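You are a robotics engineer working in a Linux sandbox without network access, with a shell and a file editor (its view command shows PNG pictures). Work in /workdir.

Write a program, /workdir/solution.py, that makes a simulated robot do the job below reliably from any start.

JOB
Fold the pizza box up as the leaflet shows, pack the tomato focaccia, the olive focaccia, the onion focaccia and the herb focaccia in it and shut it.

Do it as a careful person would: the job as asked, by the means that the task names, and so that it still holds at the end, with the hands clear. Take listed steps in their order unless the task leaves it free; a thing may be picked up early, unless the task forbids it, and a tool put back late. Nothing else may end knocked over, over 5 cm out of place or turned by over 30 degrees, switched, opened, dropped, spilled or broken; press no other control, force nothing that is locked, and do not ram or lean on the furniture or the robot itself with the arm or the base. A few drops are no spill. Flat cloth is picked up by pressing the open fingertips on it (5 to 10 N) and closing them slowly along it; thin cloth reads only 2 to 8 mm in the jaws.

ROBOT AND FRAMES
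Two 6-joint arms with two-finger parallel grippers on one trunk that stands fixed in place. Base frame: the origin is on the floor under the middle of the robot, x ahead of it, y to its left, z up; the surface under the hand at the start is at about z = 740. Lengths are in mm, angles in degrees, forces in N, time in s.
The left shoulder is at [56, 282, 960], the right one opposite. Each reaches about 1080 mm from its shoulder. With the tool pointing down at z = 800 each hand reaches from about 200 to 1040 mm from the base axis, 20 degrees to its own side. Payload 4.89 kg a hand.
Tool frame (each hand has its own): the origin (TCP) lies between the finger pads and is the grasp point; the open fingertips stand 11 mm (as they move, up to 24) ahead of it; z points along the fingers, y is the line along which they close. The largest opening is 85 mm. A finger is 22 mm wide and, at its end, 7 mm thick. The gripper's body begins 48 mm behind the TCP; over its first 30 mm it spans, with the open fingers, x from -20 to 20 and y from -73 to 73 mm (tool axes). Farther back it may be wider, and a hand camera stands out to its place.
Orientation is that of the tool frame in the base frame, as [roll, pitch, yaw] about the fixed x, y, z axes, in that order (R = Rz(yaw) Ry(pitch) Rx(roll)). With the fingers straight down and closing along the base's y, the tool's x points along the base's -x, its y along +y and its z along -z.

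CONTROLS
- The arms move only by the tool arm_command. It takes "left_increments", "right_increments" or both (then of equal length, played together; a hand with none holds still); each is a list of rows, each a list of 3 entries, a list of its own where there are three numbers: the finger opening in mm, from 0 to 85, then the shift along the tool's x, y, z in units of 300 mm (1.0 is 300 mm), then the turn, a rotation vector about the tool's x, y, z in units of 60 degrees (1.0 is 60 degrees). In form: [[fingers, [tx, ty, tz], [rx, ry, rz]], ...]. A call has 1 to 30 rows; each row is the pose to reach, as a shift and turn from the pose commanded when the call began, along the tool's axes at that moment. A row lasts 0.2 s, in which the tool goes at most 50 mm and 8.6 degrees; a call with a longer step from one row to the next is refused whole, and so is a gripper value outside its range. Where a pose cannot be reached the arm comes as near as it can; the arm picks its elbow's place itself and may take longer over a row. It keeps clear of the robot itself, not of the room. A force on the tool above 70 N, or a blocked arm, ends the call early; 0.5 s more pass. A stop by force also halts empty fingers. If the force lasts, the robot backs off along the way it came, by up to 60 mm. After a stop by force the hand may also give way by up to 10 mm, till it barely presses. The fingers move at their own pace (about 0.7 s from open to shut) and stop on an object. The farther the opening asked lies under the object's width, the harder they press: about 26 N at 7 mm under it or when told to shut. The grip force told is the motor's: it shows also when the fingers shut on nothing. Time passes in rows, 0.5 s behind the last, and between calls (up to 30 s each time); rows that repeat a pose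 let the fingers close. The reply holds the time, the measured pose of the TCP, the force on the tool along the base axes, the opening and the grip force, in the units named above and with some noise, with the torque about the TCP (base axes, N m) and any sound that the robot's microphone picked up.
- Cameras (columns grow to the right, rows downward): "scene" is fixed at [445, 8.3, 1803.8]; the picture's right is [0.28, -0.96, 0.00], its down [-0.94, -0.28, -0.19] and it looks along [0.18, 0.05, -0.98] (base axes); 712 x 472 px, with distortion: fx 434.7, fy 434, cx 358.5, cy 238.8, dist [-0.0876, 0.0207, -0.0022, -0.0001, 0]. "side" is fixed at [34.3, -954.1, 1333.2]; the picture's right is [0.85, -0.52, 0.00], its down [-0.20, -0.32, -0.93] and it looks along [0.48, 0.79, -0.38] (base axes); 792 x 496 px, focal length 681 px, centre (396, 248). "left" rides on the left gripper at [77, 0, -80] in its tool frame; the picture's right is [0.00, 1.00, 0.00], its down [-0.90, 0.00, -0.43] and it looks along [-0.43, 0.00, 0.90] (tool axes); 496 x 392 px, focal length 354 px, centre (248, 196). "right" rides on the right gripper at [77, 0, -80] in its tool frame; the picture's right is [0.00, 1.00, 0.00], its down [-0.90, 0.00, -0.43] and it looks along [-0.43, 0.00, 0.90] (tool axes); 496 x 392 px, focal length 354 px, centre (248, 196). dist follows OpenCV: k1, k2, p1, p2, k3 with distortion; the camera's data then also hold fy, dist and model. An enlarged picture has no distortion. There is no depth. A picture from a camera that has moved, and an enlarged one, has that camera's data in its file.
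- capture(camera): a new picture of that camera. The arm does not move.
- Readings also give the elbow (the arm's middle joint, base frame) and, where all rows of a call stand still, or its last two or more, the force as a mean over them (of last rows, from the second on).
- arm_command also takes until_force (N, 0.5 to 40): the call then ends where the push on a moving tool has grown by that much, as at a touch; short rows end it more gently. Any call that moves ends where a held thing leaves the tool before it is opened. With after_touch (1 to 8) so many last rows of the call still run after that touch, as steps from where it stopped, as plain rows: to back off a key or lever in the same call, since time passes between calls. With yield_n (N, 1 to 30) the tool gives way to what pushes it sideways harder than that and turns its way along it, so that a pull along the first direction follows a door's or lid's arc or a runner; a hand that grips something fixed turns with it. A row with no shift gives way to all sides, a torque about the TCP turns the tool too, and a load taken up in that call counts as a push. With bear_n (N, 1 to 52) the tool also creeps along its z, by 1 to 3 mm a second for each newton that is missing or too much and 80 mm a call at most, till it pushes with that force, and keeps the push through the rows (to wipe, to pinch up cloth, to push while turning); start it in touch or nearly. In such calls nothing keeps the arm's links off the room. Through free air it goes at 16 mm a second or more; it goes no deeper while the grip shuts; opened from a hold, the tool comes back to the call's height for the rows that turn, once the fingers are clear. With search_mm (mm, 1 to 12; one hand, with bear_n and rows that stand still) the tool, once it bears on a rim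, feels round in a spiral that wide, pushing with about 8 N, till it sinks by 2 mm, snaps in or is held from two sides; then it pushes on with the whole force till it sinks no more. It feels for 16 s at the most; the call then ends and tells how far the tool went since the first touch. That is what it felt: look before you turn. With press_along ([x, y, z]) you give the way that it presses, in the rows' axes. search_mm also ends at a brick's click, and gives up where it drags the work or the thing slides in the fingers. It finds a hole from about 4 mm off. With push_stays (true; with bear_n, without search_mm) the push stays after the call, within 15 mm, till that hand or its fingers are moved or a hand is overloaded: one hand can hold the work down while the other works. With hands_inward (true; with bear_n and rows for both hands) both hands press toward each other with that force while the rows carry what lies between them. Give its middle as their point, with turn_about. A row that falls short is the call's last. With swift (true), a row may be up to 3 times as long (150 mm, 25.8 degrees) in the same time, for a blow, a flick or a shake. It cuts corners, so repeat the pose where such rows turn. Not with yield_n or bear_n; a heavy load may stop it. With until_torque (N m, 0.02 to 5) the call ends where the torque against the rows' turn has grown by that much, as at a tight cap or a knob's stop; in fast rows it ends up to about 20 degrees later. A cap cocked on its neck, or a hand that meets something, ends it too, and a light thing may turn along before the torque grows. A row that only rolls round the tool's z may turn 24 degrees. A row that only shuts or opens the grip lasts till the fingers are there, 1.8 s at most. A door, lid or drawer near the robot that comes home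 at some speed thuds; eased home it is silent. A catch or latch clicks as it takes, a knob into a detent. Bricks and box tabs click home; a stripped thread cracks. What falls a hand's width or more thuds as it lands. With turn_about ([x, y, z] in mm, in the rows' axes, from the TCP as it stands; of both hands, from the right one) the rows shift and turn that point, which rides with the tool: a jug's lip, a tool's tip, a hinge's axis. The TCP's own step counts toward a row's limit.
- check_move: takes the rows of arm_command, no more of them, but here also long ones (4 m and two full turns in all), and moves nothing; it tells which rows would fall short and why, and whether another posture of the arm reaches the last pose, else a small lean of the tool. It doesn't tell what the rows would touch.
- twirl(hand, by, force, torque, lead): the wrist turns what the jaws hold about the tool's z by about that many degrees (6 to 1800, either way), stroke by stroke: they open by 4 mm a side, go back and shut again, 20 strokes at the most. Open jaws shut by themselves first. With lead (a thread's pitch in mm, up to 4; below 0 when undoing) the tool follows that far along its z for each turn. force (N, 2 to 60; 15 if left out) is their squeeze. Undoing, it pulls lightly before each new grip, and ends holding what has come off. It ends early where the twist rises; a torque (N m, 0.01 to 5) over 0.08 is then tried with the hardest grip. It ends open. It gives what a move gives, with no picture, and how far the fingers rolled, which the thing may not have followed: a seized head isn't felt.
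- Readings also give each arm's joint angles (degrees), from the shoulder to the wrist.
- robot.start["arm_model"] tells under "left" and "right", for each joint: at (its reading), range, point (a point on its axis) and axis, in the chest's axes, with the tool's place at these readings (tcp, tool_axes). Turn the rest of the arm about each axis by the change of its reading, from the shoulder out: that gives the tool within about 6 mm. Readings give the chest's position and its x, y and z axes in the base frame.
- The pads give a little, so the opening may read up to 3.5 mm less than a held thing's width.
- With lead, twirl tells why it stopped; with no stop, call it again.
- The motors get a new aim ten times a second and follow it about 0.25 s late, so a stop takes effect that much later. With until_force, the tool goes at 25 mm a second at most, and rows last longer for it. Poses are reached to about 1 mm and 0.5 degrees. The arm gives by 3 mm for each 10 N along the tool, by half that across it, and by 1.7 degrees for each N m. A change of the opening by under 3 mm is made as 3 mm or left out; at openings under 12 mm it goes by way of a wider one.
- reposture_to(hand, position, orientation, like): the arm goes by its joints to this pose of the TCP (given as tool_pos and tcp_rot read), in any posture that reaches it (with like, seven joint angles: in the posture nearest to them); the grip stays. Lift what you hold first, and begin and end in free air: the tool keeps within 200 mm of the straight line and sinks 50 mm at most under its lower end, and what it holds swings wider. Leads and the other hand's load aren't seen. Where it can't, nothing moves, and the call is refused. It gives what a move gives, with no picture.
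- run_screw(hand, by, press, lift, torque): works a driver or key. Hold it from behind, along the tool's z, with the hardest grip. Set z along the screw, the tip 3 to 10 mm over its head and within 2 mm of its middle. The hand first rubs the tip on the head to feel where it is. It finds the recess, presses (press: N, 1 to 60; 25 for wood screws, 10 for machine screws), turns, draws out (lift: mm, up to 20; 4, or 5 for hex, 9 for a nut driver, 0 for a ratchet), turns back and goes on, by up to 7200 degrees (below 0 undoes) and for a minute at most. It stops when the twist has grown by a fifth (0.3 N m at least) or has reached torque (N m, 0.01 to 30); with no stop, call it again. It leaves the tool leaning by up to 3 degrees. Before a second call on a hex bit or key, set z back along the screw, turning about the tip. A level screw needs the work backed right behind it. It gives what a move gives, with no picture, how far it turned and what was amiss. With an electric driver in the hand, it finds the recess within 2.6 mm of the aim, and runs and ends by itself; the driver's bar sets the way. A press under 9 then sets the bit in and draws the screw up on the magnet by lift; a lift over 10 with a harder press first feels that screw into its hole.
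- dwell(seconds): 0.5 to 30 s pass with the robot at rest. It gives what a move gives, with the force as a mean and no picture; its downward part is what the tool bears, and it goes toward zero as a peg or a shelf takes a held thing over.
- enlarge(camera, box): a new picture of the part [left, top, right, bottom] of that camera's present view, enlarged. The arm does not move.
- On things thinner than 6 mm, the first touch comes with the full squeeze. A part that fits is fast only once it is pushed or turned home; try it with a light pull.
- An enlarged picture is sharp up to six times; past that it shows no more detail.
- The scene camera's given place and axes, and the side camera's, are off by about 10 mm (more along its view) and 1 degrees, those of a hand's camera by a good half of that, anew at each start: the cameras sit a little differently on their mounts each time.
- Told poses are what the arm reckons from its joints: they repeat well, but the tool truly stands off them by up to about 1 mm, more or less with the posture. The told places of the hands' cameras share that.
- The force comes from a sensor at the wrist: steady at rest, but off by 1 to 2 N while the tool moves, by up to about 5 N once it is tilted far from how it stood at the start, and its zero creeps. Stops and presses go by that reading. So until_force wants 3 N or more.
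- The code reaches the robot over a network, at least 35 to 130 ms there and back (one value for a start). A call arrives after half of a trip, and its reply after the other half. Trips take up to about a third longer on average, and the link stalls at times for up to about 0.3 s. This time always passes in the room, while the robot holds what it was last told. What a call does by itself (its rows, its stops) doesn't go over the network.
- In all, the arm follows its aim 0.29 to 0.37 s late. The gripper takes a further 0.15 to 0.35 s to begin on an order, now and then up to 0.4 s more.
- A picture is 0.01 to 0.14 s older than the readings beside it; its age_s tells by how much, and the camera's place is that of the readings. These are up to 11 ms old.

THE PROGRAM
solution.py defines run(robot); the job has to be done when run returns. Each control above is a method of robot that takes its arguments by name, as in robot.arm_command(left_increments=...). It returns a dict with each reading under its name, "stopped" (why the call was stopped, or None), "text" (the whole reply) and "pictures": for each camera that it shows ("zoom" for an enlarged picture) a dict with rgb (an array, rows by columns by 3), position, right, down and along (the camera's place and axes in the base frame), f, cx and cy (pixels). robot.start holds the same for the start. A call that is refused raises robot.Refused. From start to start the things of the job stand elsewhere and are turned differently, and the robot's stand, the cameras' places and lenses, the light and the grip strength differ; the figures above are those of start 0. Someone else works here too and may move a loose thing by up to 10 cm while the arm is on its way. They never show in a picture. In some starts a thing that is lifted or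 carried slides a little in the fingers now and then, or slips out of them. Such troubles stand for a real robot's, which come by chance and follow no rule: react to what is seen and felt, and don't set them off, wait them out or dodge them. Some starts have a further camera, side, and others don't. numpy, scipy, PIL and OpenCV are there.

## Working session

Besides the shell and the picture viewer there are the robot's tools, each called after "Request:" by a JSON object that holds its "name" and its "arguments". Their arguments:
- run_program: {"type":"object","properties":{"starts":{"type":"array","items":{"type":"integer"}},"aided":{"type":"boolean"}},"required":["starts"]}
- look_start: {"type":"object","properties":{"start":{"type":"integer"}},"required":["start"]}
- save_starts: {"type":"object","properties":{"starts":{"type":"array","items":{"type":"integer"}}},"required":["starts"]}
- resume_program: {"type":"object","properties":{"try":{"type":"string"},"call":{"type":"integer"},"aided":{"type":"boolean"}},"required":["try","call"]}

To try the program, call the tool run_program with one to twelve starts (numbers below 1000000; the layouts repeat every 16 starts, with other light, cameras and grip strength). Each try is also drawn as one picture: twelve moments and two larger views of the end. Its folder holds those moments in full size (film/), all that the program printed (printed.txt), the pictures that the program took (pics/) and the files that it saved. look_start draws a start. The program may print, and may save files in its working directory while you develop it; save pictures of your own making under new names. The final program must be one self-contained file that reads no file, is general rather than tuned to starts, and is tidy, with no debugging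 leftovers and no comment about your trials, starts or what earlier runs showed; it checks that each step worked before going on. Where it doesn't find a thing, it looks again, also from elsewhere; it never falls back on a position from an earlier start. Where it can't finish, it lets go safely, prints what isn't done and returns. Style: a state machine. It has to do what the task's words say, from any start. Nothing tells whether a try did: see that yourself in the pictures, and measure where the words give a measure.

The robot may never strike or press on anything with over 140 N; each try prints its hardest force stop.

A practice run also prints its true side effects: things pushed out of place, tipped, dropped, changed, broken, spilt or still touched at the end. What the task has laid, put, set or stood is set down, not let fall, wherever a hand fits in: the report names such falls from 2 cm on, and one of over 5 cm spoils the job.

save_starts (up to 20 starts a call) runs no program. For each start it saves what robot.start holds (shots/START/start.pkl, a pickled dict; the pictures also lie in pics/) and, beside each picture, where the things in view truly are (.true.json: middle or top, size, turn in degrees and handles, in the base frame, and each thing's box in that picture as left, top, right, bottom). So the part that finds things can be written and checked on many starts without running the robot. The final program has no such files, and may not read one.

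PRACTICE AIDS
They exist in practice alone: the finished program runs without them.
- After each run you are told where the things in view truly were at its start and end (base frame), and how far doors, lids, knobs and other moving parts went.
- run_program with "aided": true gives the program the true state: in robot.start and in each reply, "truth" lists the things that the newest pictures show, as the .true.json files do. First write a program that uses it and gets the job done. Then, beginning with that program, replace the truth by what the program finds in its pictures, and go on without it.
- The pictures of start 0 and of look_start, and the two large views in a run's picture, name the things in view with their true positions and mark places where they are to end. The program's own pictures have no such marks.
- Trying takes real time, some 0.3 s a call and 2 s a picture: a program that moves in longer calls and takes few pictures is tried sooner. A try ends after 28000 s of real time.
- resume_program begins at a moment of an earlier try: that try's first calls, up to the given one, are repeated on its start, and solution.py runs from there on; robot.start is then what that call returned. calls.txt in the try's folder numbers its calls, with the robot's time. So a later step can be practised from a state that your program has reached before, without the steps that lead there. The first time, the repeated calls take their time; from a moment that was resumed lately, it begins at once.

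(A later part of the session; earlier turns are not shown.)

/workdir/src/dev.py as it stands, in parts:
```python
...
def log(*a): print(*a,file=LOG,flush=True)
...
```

```bash
cd /workdir && cat > tmp/lift.py <<'EOF'
import glob,re,sys
for f in sorted(sum([glob.glob(f'runs/{p}*/log.txt') for p in sys.argv[1:]],[])):
    A={}; st=None; o=[]
    for l in open(f):
        l=re.sub(r'array|[\[\](),]',' ',l)
        if l.startswith('=='): st=l.split()[1]
        p=l.split('|')
        if len(p)>1:
            for k,v in re.findall(r'(\w+)=(-?\d+)',p[1]): A[k]=v
        if st=='fold_front' and l.startswith(' #'):
            w=p[0].split(); tag=w[1]; ang='/'.join(A.get(k,'0') for k in('FW','WT','IW'))
            h=p[2].split() if len(p)>2 and 'F' in p[2] else None
            if tag.startswith('see'):
                m=dict(re.findall(r'(\w+)=(-?\d+)',p[0])); i=w.index('moved')
                o.append(f"see[{ang} m{m['FW']}/{m['WT']} mv{w[i+2]} e{w[w.index('err')+2]}]")
            elif tag in('pried','lifted'): o.append(f"{tag[:4]}[{ang} y{float(h[2]):.0f} F{float(h[-2]):.0f},{float(h[-1]):.0f}]")
            elif tag=='astride': o.append(f"astr[{ang}]")
    print(f.split('/')[1][9:],o[0].split(' e')[1][:-1],*o[1:])
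EOF
python3 tmp/lift.py 055 062 074
```

```text
18 0.4 prie[11/22/14 y-192 F-8,3] lift[50/48/8 y-134 F-6,5] see[25/25/1 m27/25 mv0.7 e0.1] astr[92/30/96]
24 0.7 prie[10/22/15 y-191 F-8,3] lift[49/48/8 y-134 F-6,5] see[24/25/1 m25/27 mv1. e-0.3] astr[88/55/84]
25 -0.6 prie[11/20/14 y-192 F-8,2] lift[46/59/8 y-134 F-5,5] see[22/32/1 m22/34 mv0.3 e-0.3] astr[89/95/40]
27 -0. prie[12/20/14 y-192 F-7,1] lift[46/56/8 y-135 F-5,3] see[23/30/1 m23/31 mv0.1 e0.] astr[92/79/53]
28 -0.7 prie[9/24/14 y-191 F-7,1] lift[23/71/14 y-134 F-5,0] see[9/39/3 m8/44 mv7.7 e-1.] astr[93/75/19] see[39/40/7 m43/108 mv-2.3 e-4.6] astr[88/97/40]
30 -0.3 prie[10/25/14 y-190 F-7,2] lift[49/47/8 y-134 F-5,4] see[25/24/1 m25/27 mv1.3 e-1.] astr[88/50/89]
31 -0.3 prie[11/21/14 y-192 F-8,2] lift[47/56/8 y-135 F-5,5] see[23/30/1 m24/30 mv0.1 e-0.1] astr[90/58/80]
1600 -1. prie[12/18/14 y-191 F-8,3] lift[44/56/8 y-134 F-6,4] see[22/30/1 m22/32 mv0.9 e-2.1] astr[90/96/37]
1617 0.8 prie[12/20/14 y-192 F-8,2] lift[46/55/8 y-134 F-5,4] see[23/30/1 m23/31 mv0.7 e-0.5] astr[90/58/77]
1635 -0.1 prie[12/18/14 y-191 F-7,2] lift[47/50/8 y-134 F-5,5] see[24/26/2 m23/29 mv1.6 e-0.5] astr[88/28/94]
1652 -0.1 prie[9/23/15 y-191 F-7,2] lift[-0/18/18 y-133 F-0,-1] see[-0/18/18 m-4/41 mv7.1 e-2.] astr[88/34/69] see[38/15/31 m37/15 mv2.8 e-0.3] astr[90/25/96]
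1669 0.5 prie[10/22/14 y-192 F-7,2] lift[52/47/7 y-134 F-5,4] see[26/25/1 m26/27 mv-0.2 e0.3] astr[92/34/99]
1686 -0.1 prie[11/21/14 y-192 F-8,3] lift[47/52/8 y-134 F-6,5] see[24/28/1 m25/28 mv0.7 e-0.4] astr[89/55/82]
1703 -0.9 prie[11/20/15 y-192 F-8,2] lift[47/51/8 y-134 F-5,4] see[24/27/1 m24/29 mv1.3 e-0.6] astr[90/54/83]
1722 -0.5 prie[11/23/15 y-192 F-8,2] lift[48/54/8 y-134 F-6,4] see[24/29/1 m24/30 mv0.5 e-0.] astr[92/62/72]
1741 0.1 prie[9/24/15 y-190 F-8,2] lift[45/54/8 y-134 F-6,4] see[22/29/1 m23/30 mv0.9 e-1.1] astr[90/92/42]
1752 0.4 prie[11/21/14 y-193 F-8,2] lift[51/49/7 y-134 F-6,4] see[26/25/1 m25/28 mv0. e-0.5] astr[91/36/96]
3202 -0.5 prie[10/24/15 y-191 F-7,1] lift[-0/19/19 y-134 F-0,-0] see[-0/19/19 m-2/40 mv5.7 e-0.8] astr[93/35/60]
3225 -0.8 prie[10/23/15 y-190 F-8,3] lift[0/20/15 y-133 F-0,-0] see[0/20/15 m-3/37 mv6.7 e-2.2] astr[0/20/15]
3243 -0.3 prie[10/23/14 y-191 F-7,1] lift[-0/20/17 y-133 F-0,-1] see[-0/20/17 m-0/36 mv7.2 e-0.1] astr[90/39/96]
3260 0.1 prie[12/20/14 y-193 F-9,2] lift[48/51/8 y-135 F-5,4] see[24/27/1 m24/30 mv0.3 e-0.6] astr[89/50/88]
3278 -1.2 prie[10/23/15 y-190 F-8,0] lift[44/57/8 y-135 F-6,3] see[22/31/1 m22/32 mv1. e-1.2] astr[91/96/36]
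3295 1.4 prie[10/23/15 y-193 F-7,2] lift[-0/22/12 y-133 F-1,-0] see[-0/22/12 m-3/37 mv7.1 e0.5] astr[-0/22/14]
3296 -0.5 prie[12/18/14 y-192 F-8,3] lift[45/57/8 y-134 F-5,3] see[22/31/1 m23/31 mv1.1 e-0.5] astr[90/97/36]
3315 0.2 prie[10/22/14 y-192 F-7,1] lift[46/57/8 y-134 F-6,4] see[23/31/1 m22/33 mv0.1 e-0.7] astr[90/69/67]
3334 -1.5 prie[11/20/15 y-190 F-8,2] lift[42/57/8 y-135 F-6,4] see[21/30/1 m22/30 mv1.4 e-2.1] astr[90/96/38]
3351 0. prie[10/23/14 y-191 F-8,2] lift[48/50/8 y-135 F-6,5] see[24/26/1 m23/29 mv0.8 e-0.2] astr[89/52/88]
3365 0.1 prie[11/20/14 y-193 F-6,1] lift[-0/20/16 y-133 F-0,-0] see[-0/20/16 m-3/38 mv7. e-1.] astr[-0/20/16]
3386 0. prie[10/22/14 y-192 F-7,2] lift[51/49/8 y-134 F-5,3] see[26/25/1 m26/27 mv0. e-1.] astr[88/51/88]
```

```bash
cd /workdir; wc -l src/*.py
```

```text
   63 src/a_head.py
  219 src/b_motion.py
  387 src/c_vision.py
  807 src/d_job.py
  114 src/dev.py
   21 src/e1.py
   47 src/e2.py
   35 src/e3.py
   21 src/e_run.py
   53 src/lib0.py
   10 src/x.py
   10 src/x_main.py
 1787 total
```

```bash
cd /workdir; cat src/d_job.py | sed -n 1,420p
```

```text
# ---------------------------------------------------------------------------- working the card

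HOLD_N = 45.0               # the push that pins the card
EDGE_N = 20.0, 20.0, 26.0   # the pushes on a panel's edge, one for each go at lifting it
CLEAR = 130.0               # fingertips at this height pass over the open box


class Crease:
    """A panel's hinge in the box frame: a point of it, the way the flat panel runs from it,
    the panel's width, and the way it starts to fold."""

    def __init__(self, point, out, width, up=EZ):
        self.point, self.out, self.width, self.up = vec(*point), out, width, up

    def along(self, angle):
        return self.out * cos(angle) + self.up * sin(angle)

    def back(self, angle):
        """The normal of the face that is pushed."""
        return self.out * sin(angle) - self.up * cos(angle)

    def face(self, angle, reach):
        return self.point + self.along(angle) * reach + self.back(angle) * CARD / 2

    def touch(self, angle, reach, rot):
        """Where the shut fingertips are when they touch the panel at that angle."""
        return touching(self.face(angle, reach), self.back(angle), rot)


def touching(point, normal, rot):
    """Where the middle of the fingertips is when their end touches a face at that point."""
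    lead = np.clip((rot.T @ normal)[:2] / 0.05, -1, 1) * TIP_HALF
    return point + rot[:, :2] @ lead


def lid_crease(wall):
    return Crease(vec(0, 96.5, 1.5) + 48 * vec(0, cos(wall), sin(wall)), EY, 183)


class Hands:
    """The hands' moves on the box, all given in the box frame."""

    def __init__(self, robot):
        self.body = Body(robot)
        self.left, self.right = self.body.left, self.body.right
        self.box = None

    def pose(self, tip, rot, width=0.0):
        """The waypoint for the fingertips at a place and in an attitude."""
        rot = self.box.axes @ rot
        return self.box.world(tip) - tip_reach(width) * rot[:, 2], rot, width

    def other(self, arm):
        return self.left if arm is self.right else self.right

    def tip(self, arm):
        return self.box.local(arm.pos + tip_reach(arm.aim_width) * arm.rot[:, 2])

    def rise(self, arm, height=CLEAR):
        lift = TABLE + height - (arm.pos + tip_reach(arm.aim_width) * arm.rot[:, 2])[2]
        if lift > 2:
            self.body.move(arm, (arm.aim_pos + lift * EZ, arm.aim_rot, arm.aim_width))

    def travel(self, arm, tip, rot, width=0.0, height=CLEAR):
        """Goes over everything to the place, or above it."""
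        self.rise(arm, height)
        self.body.move(arm, self.pose(vec(tip[0], tip[1], max(height, tip[2])), rot, width))

    def approach(self, arm, tip, rot, width=0.0, height=CLEAR):
        """Goes above the place, then down to it, feeling its way at the last."""
        self.travel(arm, tip, rot, width, height)
        if height - tip[2] > 80:
            self.body.move(arm, self.pose(vec(tip[0], tip[1], tip[2] + 60), rot, width))
        self.body.move(arm, self.pose(tip, rot, width), step=15, until_force=7)
        arm.tare()

    def stand_back(self, arm):
        if arm is self.left and self.tip(arm)[1] < 340:
            self.travel(arm, vec(-20, 370, 160), attitude(-45), arm.aim_width)
        if arm is self.right and self.tip(arm)[1] > -170:
            self.travel(arm, vec(-20, -200, 160), attitude(45), arm.aim_width)

    def pin(self, arm, spot, rot, force=HOLD_N, top=CARD):
        """Pins the card to the table with one hand, unless it does so already."""
        if not arm.holding or norm(self.tip(arm)[:2] - spot) > 15:
            self.stand_back(self.other(arm))
            self.approach(arm, vec(*spot, top + 9), rot)
        if arm.force[2] < 0.7 * force and not self.body.press(arm, force, -EZ, push_stays=True):
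            raise Trouble("the holding hand found nothing to press on")

    def lever(self, arm, crease, angle, force):
        """Presses toward a crease and swings round it, so that the friction carries the panel up.
        Tells whether the panel is still on the finger."""
        out, start = self.box.axes @ crease.out, self.tip(arm)
        while arm.force @ out < 0.88 * force:
            if (start - self.tip(arm)) @ crease.out > 10:
                return arm.force @ out > 2
            more = np.clip((force - arm.force @ out) / 2.2, 1.5, 5)
            self.body.move(arm, (arm.aim_pos - more * out, arm.aim_rot, 0.0), step=5)
        arc = [self.box.axes @ (crease.along(a) - crease.out) * crease.width + 3 * EZ - out
               for a in np.linspace(0, angle, int(angle * crease.width / 290) + 1)[1:]]
        self.body.play({arm: [(arm.aim_pos + shift, arm.aim_rot, 0.0) for shift in arc]})
        return arm.force @ out > 2

    def beside(self, crease, rot):
        """Where the fingertips stand on the table next to a flat panel's edge."""
        return touching(crease.point + crease.out * (crease.width + 8), crease.out, rot) * vec(1, 1, 0)

    def pry(self, arm, crease, angle, rot):
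        """Lifts a flat panel by its edge, with the finger that stands beside it."""
        start = self.beside(crease, rot)
        for force in EDGE_N:
            self.body.move(arm, *[self.pose(start - push * crease.out - 4 * EZ, rot) for push in (0, 11)], step=5)
            held = self.lever(arm, crease, angle, force)
            dbg(self, 'pried', held)
            if held:
                return
            self.let_down(arm, crease, rot)
        raise Trouble("a panel would not lift")

    def let_down(self, arm, crease, rot):
        """Draws the finger back from a lifted panel."""
        self.body.move(arm, self.pose(self.beside(crease, rot) + EZ * max(4, 0.6 * self.tip(arm)[2]), rot), step=10)

    def sweep(self, crease, rot):
        """The waypoints by which an upright finger pushes a panel up to 90 degrees."""
        tips = [touching(crease.face(angle, crease.width), crease.out, rot) - crease.out * 3 - EZ * 11
                for angle in range(20, 91, 10)]
        return [self.pose(tip, rot) for tip in [self.beside(crease, rot) + 1.5 * EZ] + tips]

    def settle(self, arm, waypoint, seconds=8):
        """Makes up for the arm's give, then keeps the crease bent so that it takes a set."""
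        for _ in range(2):
            miss = waypoint[0] - arm.pos
            if norm(miss) > 1:
                self.body.move(arm, (arm.aim_pos + miss, *waypoint[1:]), step=3)
        self.body.wait(seconds)

    def raise_panel(self, arm, crease, now, angle, aside=0.0):
        """Folds a panel over from where it stands now. A flat one is first pried up; the finger
        then works aside from there along Y, clear of the holding hand."""
        rot = attitude()
        self.approach(arm, self.beside(crease, rot) + (now >= 12) * aside * EY + 8 * EZ, rot, height=75)
        if now < 12:
            self.pry(arm, crease, 36, rot)
            self.let_down(arm, crease, rot)
        crease = Crease(crease.point + aside * EY, crease.out, crease.width)
        sweep = self.sweep(crease, rot)
        if angle > 125:
            over = self.pose(crease.face(angle, crease.width), rot)
        else:
            over = self.pose(crease.touch(angle, crease.width - 11, rot), rot)
        self.body.move(arm, *sweep, over, step=10)
        self.settle(arm, over)
        dbg(self, 'over', angle)
        self.body.move(arm, sweep[-1], sweep[-3] if angle > 125 else sweep[3], step=14)

    def fold_ear(self, arm, side, end, angle):
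        """Pushes an ear round its upright crease; end is 1 at the back and -1 at the front."""
        crease, rot = Crease((92.5 * side, 93.2 * end, 22), end * EY, 56, up=-side * EX), attitude(0, 28, -90 * end)

        def pushed(to, give=0.7):
            return self.pose(touching(crease.face(to, 42) - give * crease.back(to), crease.back(to), rot), rot)

        self.approach(arm, touching(crease.point + crease.out * 36 + 22 * side * EX, side * EX, rot), rot, height=75)
        self.body.move(arm, *[pushed(a) for a in np.r_[0:angle:12, angle]], step=12)
        self.settle(arm, pushed(angle, 0))
        dbg(self, 'ear over', angle)
        self.body.move(arm, *[pushed(a) for a in np.arange(angle - 15, 65, -15)], step=12)

    def lift_front(self):
        """Pries the whole front up, which breaks the crease at the front wall's top, bends that
        crease on, takes a deeper hold and raises the front wall."""
        arm, rot, whole = self.right, attitude(90), Crease((0, -96.5, 1.5), -EY, 102)
        self.approach(arm, self.beside(whole, rot) + 8 * EZ, rot, height=75)
        self.pry(arm, whole, 27, rot)
        stroke = [(-176, 42), (-176, 14), (-167, 30), (-157, 42), (-146, 50), (-133, 55)]
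        self.body.move(arm, *[self.pose(vec(0, y, z), rot) for y, z in stroke], step=6)
        dbg(self, 'lifted')
        self.body.wait(3)
        self.body.move(arm, self.pose(vec(0, -160, 50), rot), self.pose(vec(0, -215, 50), rot), step=14)

    def straddle(self, inner, lean, width):
        """The waypoint with the gripping edge of the right hand's inner fingertip at (Y, Z)."""
        middle = vec(0, *inner) - width / 2 * vec(0, cos(lean), sin(lean))
        return self.pose(middle, attitude(0, lean, 90), width)

    def roll_front(self):
        """Rolls the front over the ears with one finger and comes down astride the wall."""
        arm = self.right
        self.approach(arm, vec(0, -225, 22), attitude(), 0.0)
        self.body.move(arm, self.straddle((-210, 22), 25, 40), step=14)
        arc = [(-185, 30), (-165, 48), (-135, 68), (-110, 78), (-95, 81), (-83, 78), (-72, 71), (-65, 62), (-62, 51)]
        self.body.move(arm, *[self.straddle(point, 25, 40) for point in arc], step=8)
        dbg(self, 'rolled')
        down = ((40, 20), (30, 10), (22, 0))
        self.body.move(arm, *[self.straddle((-62.3, z), lean, 36 / cos(lean)) for z, lean in down], step=4)
        dbg(self, 'astride')
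        self.body.move(arm, *[self.pose(vec(0, -85, 20), attitude(), 27)] * 2, step=4)

    def latch_front(self):
        """The right hand pinches the inner wall's foot over its slots; the left one presses on
        the wall's top, and the tabs click home as the pinch eases."""
        left, right, aslant = self.left, self.right, attitude(0, 28, 0)
        for y, width in ((-85.5, 27), (-90.5, 14), (-93.6, 0)):
            self.body.move(right, *[self.pose(vec(-35, y, 11), aslant, width)] * 2, step=5)
            dbg(self, 'pinch', right.width, right.grip)
        if 8 < right.width < 11:
            self.approach(left, vec(60, -92, WALL + 13), attitude(-45), height=80)
            for force in (24, 30, 36, 44):
                self.body.press(left, force, -EZ, push_stays=True)
                for width in (0, 14):
                    self.body.set_width(right, width)
                    dbg(self, 'pressed', force, right.width, self.tip(left))
                if self.body.clicks >= 2:
                    break
        self.body.move(right, *[self.pose(vec(-35, -93, 14), aslant, 45)] * 4)
        self.travel(right, vec(-35, -200, 90), aslant, 45, 90)

    def wing_pose(self, wall, lid, width, back=0.0):
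        """The left hand at the near wing, with the back wall and the lid at these angles."""
        rot = attitude(-90, 48 - (wall + lid), -90)
        grip = lid_crease(wall).point + turn(EX, wall + lid) @ vec(-87, 127, 21)
        return self.pose(grip + (12 - back) * rot[:, 2], rot, width)

    def raise_back(self, now):
        """Takes the lid by a wing and creases the back wall with it."""
        arm = self.left
        self.rise(arm)
        self.body.move(arm, self.wing_pose(now, 0, 26, 120))
        self.body.move(arm, self.wing_pose(now, 0, 26, 50))
        self.body.move(arm, self.wing_pose(now, 0, 26), step=15, until_force=7)
        self.body.set_width(arm, 0)
        dbg(self, 'gripped', arm.width, arm.grip)
        if not 1.5 < arm.width < 7:
            raise Trouble("the wing is not in the fingers")
        arc = [self.wing_pose(a, 0, 0) for a in np.arange(now, 90, 6)]
        self.body.move(arm, *arc, self.wing_pose(92, 2, 0), step=20)
        self.body.wait(8)
        dbg(self, 'held')
        self.body.move(arm, *[self.wing_pose(a, 0, 0) for a in range(84, 53, -6)], step=20)
        self.body.set_width(arm, 26)
        self.body.move(arm, self.wing_pose(54, 0, 26, 90), step=25)

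    def lid_pose(self, wall, lid, reach, lean, width):
        """The left hand with its front finger on the lid's outer face."""
        panel, across = lid_crease(wall), vec(0, cos(lean), -sin(lean))
        offset = width / 2 + (6.5 if across @ panel.back(wall + lid) > 0 else 0)
        return self.pose(panel.face(wall + lid, reach) + across * offset, attitude(0, lean, -90), width)

    def flap_pose(self, lid, flap, reach):
        """The right hand's fingertips on the flap's outer face."""
        panel, rot = lid_crease(90), attitude(0, 30, 90)
        crease = Crease(panel.point + panel.along(90 + lid) * panel.width, EY, 40)
        return self.pose(crease.touch(90 + lid + flap, reach, rot), rot)

    def lower_lid(self, now):
        """Pushes the lid over from behind, while the right hand holds the front wall."""
        left, move = self.left, self.body.move
        under = min(22, now - 12)
        move(left, self.lid_pose(50, 0, 300, 68, 0), *[self.lid_pose(under, 0, r, 68, 0) for r in (270, 215, 165)])
        up = [(40, 0, 160, 66), (58, 4, 140, 63), (75, 8, 120, 59), (90, 12, 100, 55)]
        move(left, *[self.lid_pose(*step, 0) for step in up], step=15)
        move(left, self.lid_pose(90, 24, 125, 52, 85))
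        move(left, *[self.lid_pose(90, *step, 85) for step in [(34, 110, 46), (44, 96, 40), (52, 86, 35)]], step=12)
        dbg(self, 'half')
        self.rise(self.right, 64)

    def tuck_flap(self):
        """The left hand's rear finger backs the lid while the right hand tucks the flap in.
        Its front finger then presses the lid home."""
        left, right, move = self.left, self.right, self.body.move
        move(right, self.pose(vec(0, -150, 80), attitude(0, 30, 90)), step=25)
        move(left, *[self.lid_pose(90, *step, 85) for step in [(62, 76, 29), (70, 73, 25), (74, 78, 25)]], step=6)
        dbg(self, 'low')
        move(right, *[self.flap_pose(74, a, 30) for a in (35, 50, 65, 80, 95, 111)], step=8)
        dbg(self, 'tucked', shot=True)
        steps = [(76, 29, 77.3), (78, 26, 76.7), (80, 22, 76.2), (81, 20, 76)]
        self.body.play({left: [self.lid_pose(90, a, reach, 25, 85) for a, _, reach in steps],
                        right: [self.flap_pose(a, 111, reach) for a, reach, _ in steps]})
        dbg(self, 'entered', shot=True)
        move(right, *[self.pose(tip, attitude(0, 30, 90)) for tip in (vec(0, -105, 66), vec(0, -160, 110))], step=15)
        move(left, *[self.lid_pose(90, a, 75, 25, 85) for a in (86, 90, 92)], step=4)
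        self.body.wait(8)
        dbg(self, 'down', shot=True)

    def leave_lid(self):
        arm, shifts = self.left, (vec(0, 4, 10), vec(0, 20, 120))
        self.body.move(arm, *[(arm.aim_pos + shift, arm.aim_rot, 85) for shift in shifts], step=10)


# ---------------------------------------------------------------------------- the job

SIDES, WINGS = [("side", NEAR), ("side", FAR)], [("wing", NEAR), ("wing", FAR)]
BACK_EARS, FRONT_EARS = [("back ear", FAR), ("back ear", NEAR)], [("front ear", NEAR), ("front ear", FAR)]
FRONT, COVER = ["front wall", "wall top"], ["back wall", "lid"]
STEPS = ("the sides", "the back ears", "the front ears", "the front wall", "the lid's wings and flap", "the back wall")
SLOTS = dict(zip(KINDS, [(39, 38), (-39, 38), (39, -28), (-39, -28)]))
GRIP = 45.6                 # the opening that holds a piece without a dent
GAPE, EASED = 62.0, 56.0    # the openings that pass over a piece in the open, and among others in the box
EMPTY_N = 0.4               # below this grip force the fingers hold nothing
OVER = 68.0                 # the height at which a piece is carried
WORK_Y = 90.0               # both hands reach all of the box best with its base here
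VISITS, TROUBLES = 14, 10   # how often a state may be entered, and how much may go wrong in all

Grasp = namedtuple("Grasp", "kind offset lean waypoint")


class Job(Hands):
    """The states of the job. Each looks, does one thing if it is still to be done,
    and returns the state that comes next."""

    def __init__(self, robot):
        super().__init__(robot)
        self.angles, self.mounts, self.whites = {}, {}, {}
        self.scene_error = np.zeros(3)
        self.edge, self.things = None, np.zeros((0, 3))
        self.pieces, self.laid, self.packed, self.carried = {}, set(), set(), None
        self.visits, self.folds_done, self.is_shut = Counter(), 0, False

    # ------------------------------------------------------------------------ looking

    def view(self, arm):
        self.body.play({arm: arm.stay(1)})
        return View(self.body.look(arm.side), self.mounts.get(arm.side), self.whites.get(arm.side))

    def scene(self):
        view = View(self.body.look("scene"))
        view.mount = np.r_[view.axes @ self.scene_error, 0, 0, 0]
        return view

    def park(self, arm):
        """Takes a hand out of the scene camera's way."""
        self.rise(arm, 230)
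        self.body.move(arm, (vec(400, 470 if arm is self.left else -470, 1010), attitude(), arm.aim_width))

    def park_both(self):
        for arm in (self.left, self.right):
            self.park(arm)

    def see(self, arm, y, loose=(), height=166, x=0, rot=None, least=0.65):
        """Measures the box's place and the loose creases, with a hand above that place.
        At least that share of the outline has to agree."""
        rot = attitude(-90 if arm is self.left else 90) if rot is None else rot
        for attempt in range(5):
            self.travel(arm, vec(x, y, height + 40 * (attempt > 2)), rot, arm.aim_width if self.carried else 85.0)
            view, angles = self.view(arm), self.angles
            box = search_box(view, self.box, angles, 40, 10)[0] if attempt in (1, 3) else self.box
            for names in [loose] if loose in (FRONT, COVER) else [[name] for name in loose]:
                angles = guess_angles(view, box, angles, names)
            box, angles, count, share = fit_box([view], box, angles, loose)
            dbg_see(self, view, box, angles, loose, count, share)
            if count > 50 and share > least:
                moved = norm(box.origin - self.box.origin)
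                self.box, self.angles = box, angles
                if moved < 25:
                    return view
            elif attempt == 1:
                self.park_both()
                self.was_moved()
        raise Trouble("the box does not look as it should")

    def hold_and_see(self, holder, spot, rot, *where):
        """Pins the box with one hand and measures it with the other.
        A box that was held all along can't have gone far, so a poorer fit will do."""
        for _ in range(3):
            least = 0.45 if holder.holding else 0.65
            self.pin(holder, spot, rot)
            self.see(self.other(holder), *where, least=least)
            if norm(self.tip(holder)[:2] - spot) < 15:
                return
        raise Trouble("the box does not stay under the holding hand")

    def look_round(self):
        """Notes where the board and the food lie."""
        view = self.scene()
        blobs = blobs_on_table(view, view.bread | view.board, TABLE + BOARD, self.edge)
        points = np.vstack([self.things] + [blob[::3] for blob in blobs if len(blob) > 60])
        self.things = points[self.gaps(self.box, points) > 0]

    def gaps(self, box, points):
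        """How far points lie from the ground that the box covers in that place."""
        local = box.local(points)[:, :2]
        return np.min([outside_by(local, corners[:, :2]) for corners in folded(self.angles)], 0)

    # ------------------------------------------------------------------------ getting ready

    def survey(self):
        self.park_both()
        view = self.scene()
        self.box, score, _ = search_box(view, Frame((750, 130, TABLE), 0), {}, 340, 40)
        self.box = fit_box([view], self.box, {}, reaches=(4, 2))[0]
        self.edge = find_edge(view, self.box)
        if score < 0.6 or self.edge is None:
            raise Trouble("the flat box and the table's edge are not to be seen")
        return self.calibrate

    def calibrate(self):
        """Finds how the hands' cameras sit, from three views of the blank each."""
        stand, views = Frame((min(self.box.origin[0], 700), self.box.origin[1], TABLE), 0), {}
        places = {self.right: [((-70, -20, 270), 0), ((0, -130, 240), 90), ((0, -50, 170), 90)],
                  self.left: [((-70, 120, 270), 0), ((0, 230, 240), -90), ((0, 90, 170), -90)]}
        for arm in places:
            pictures = []
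            for place, spin in places[arm]:
                self.body.move(arm, (stand.world(place), attitude(spin), 85.0))
                pictures.append(self.body.look(arm.side))
            self.whites[arm.side] = stone_colour(pictures)
            views[arm.side] = [View(picture, None, self.whites[arm.side]) for picture in pictures]
            if arm is self.right:
                self.park(arm)
        start = search_box(views[LEFT][0], self.box, {}, 60, 5)[0]
        mounts, box, share = fit_mounts(views, start)
        dbg_cal(self, views, mounts, box, share)
        if share < 0.6:
            return self.survey
        view = self.scene()
        error = box.origin - fit_box([view], search_box(view, box, {}, 60, 5)[0], {}, reaches=(4, 2))[0].origin
        self.mounts, self.box = mounts, box
        self.scene_error, self.edge = self.scene_error + error, self.edge + error[0]
```

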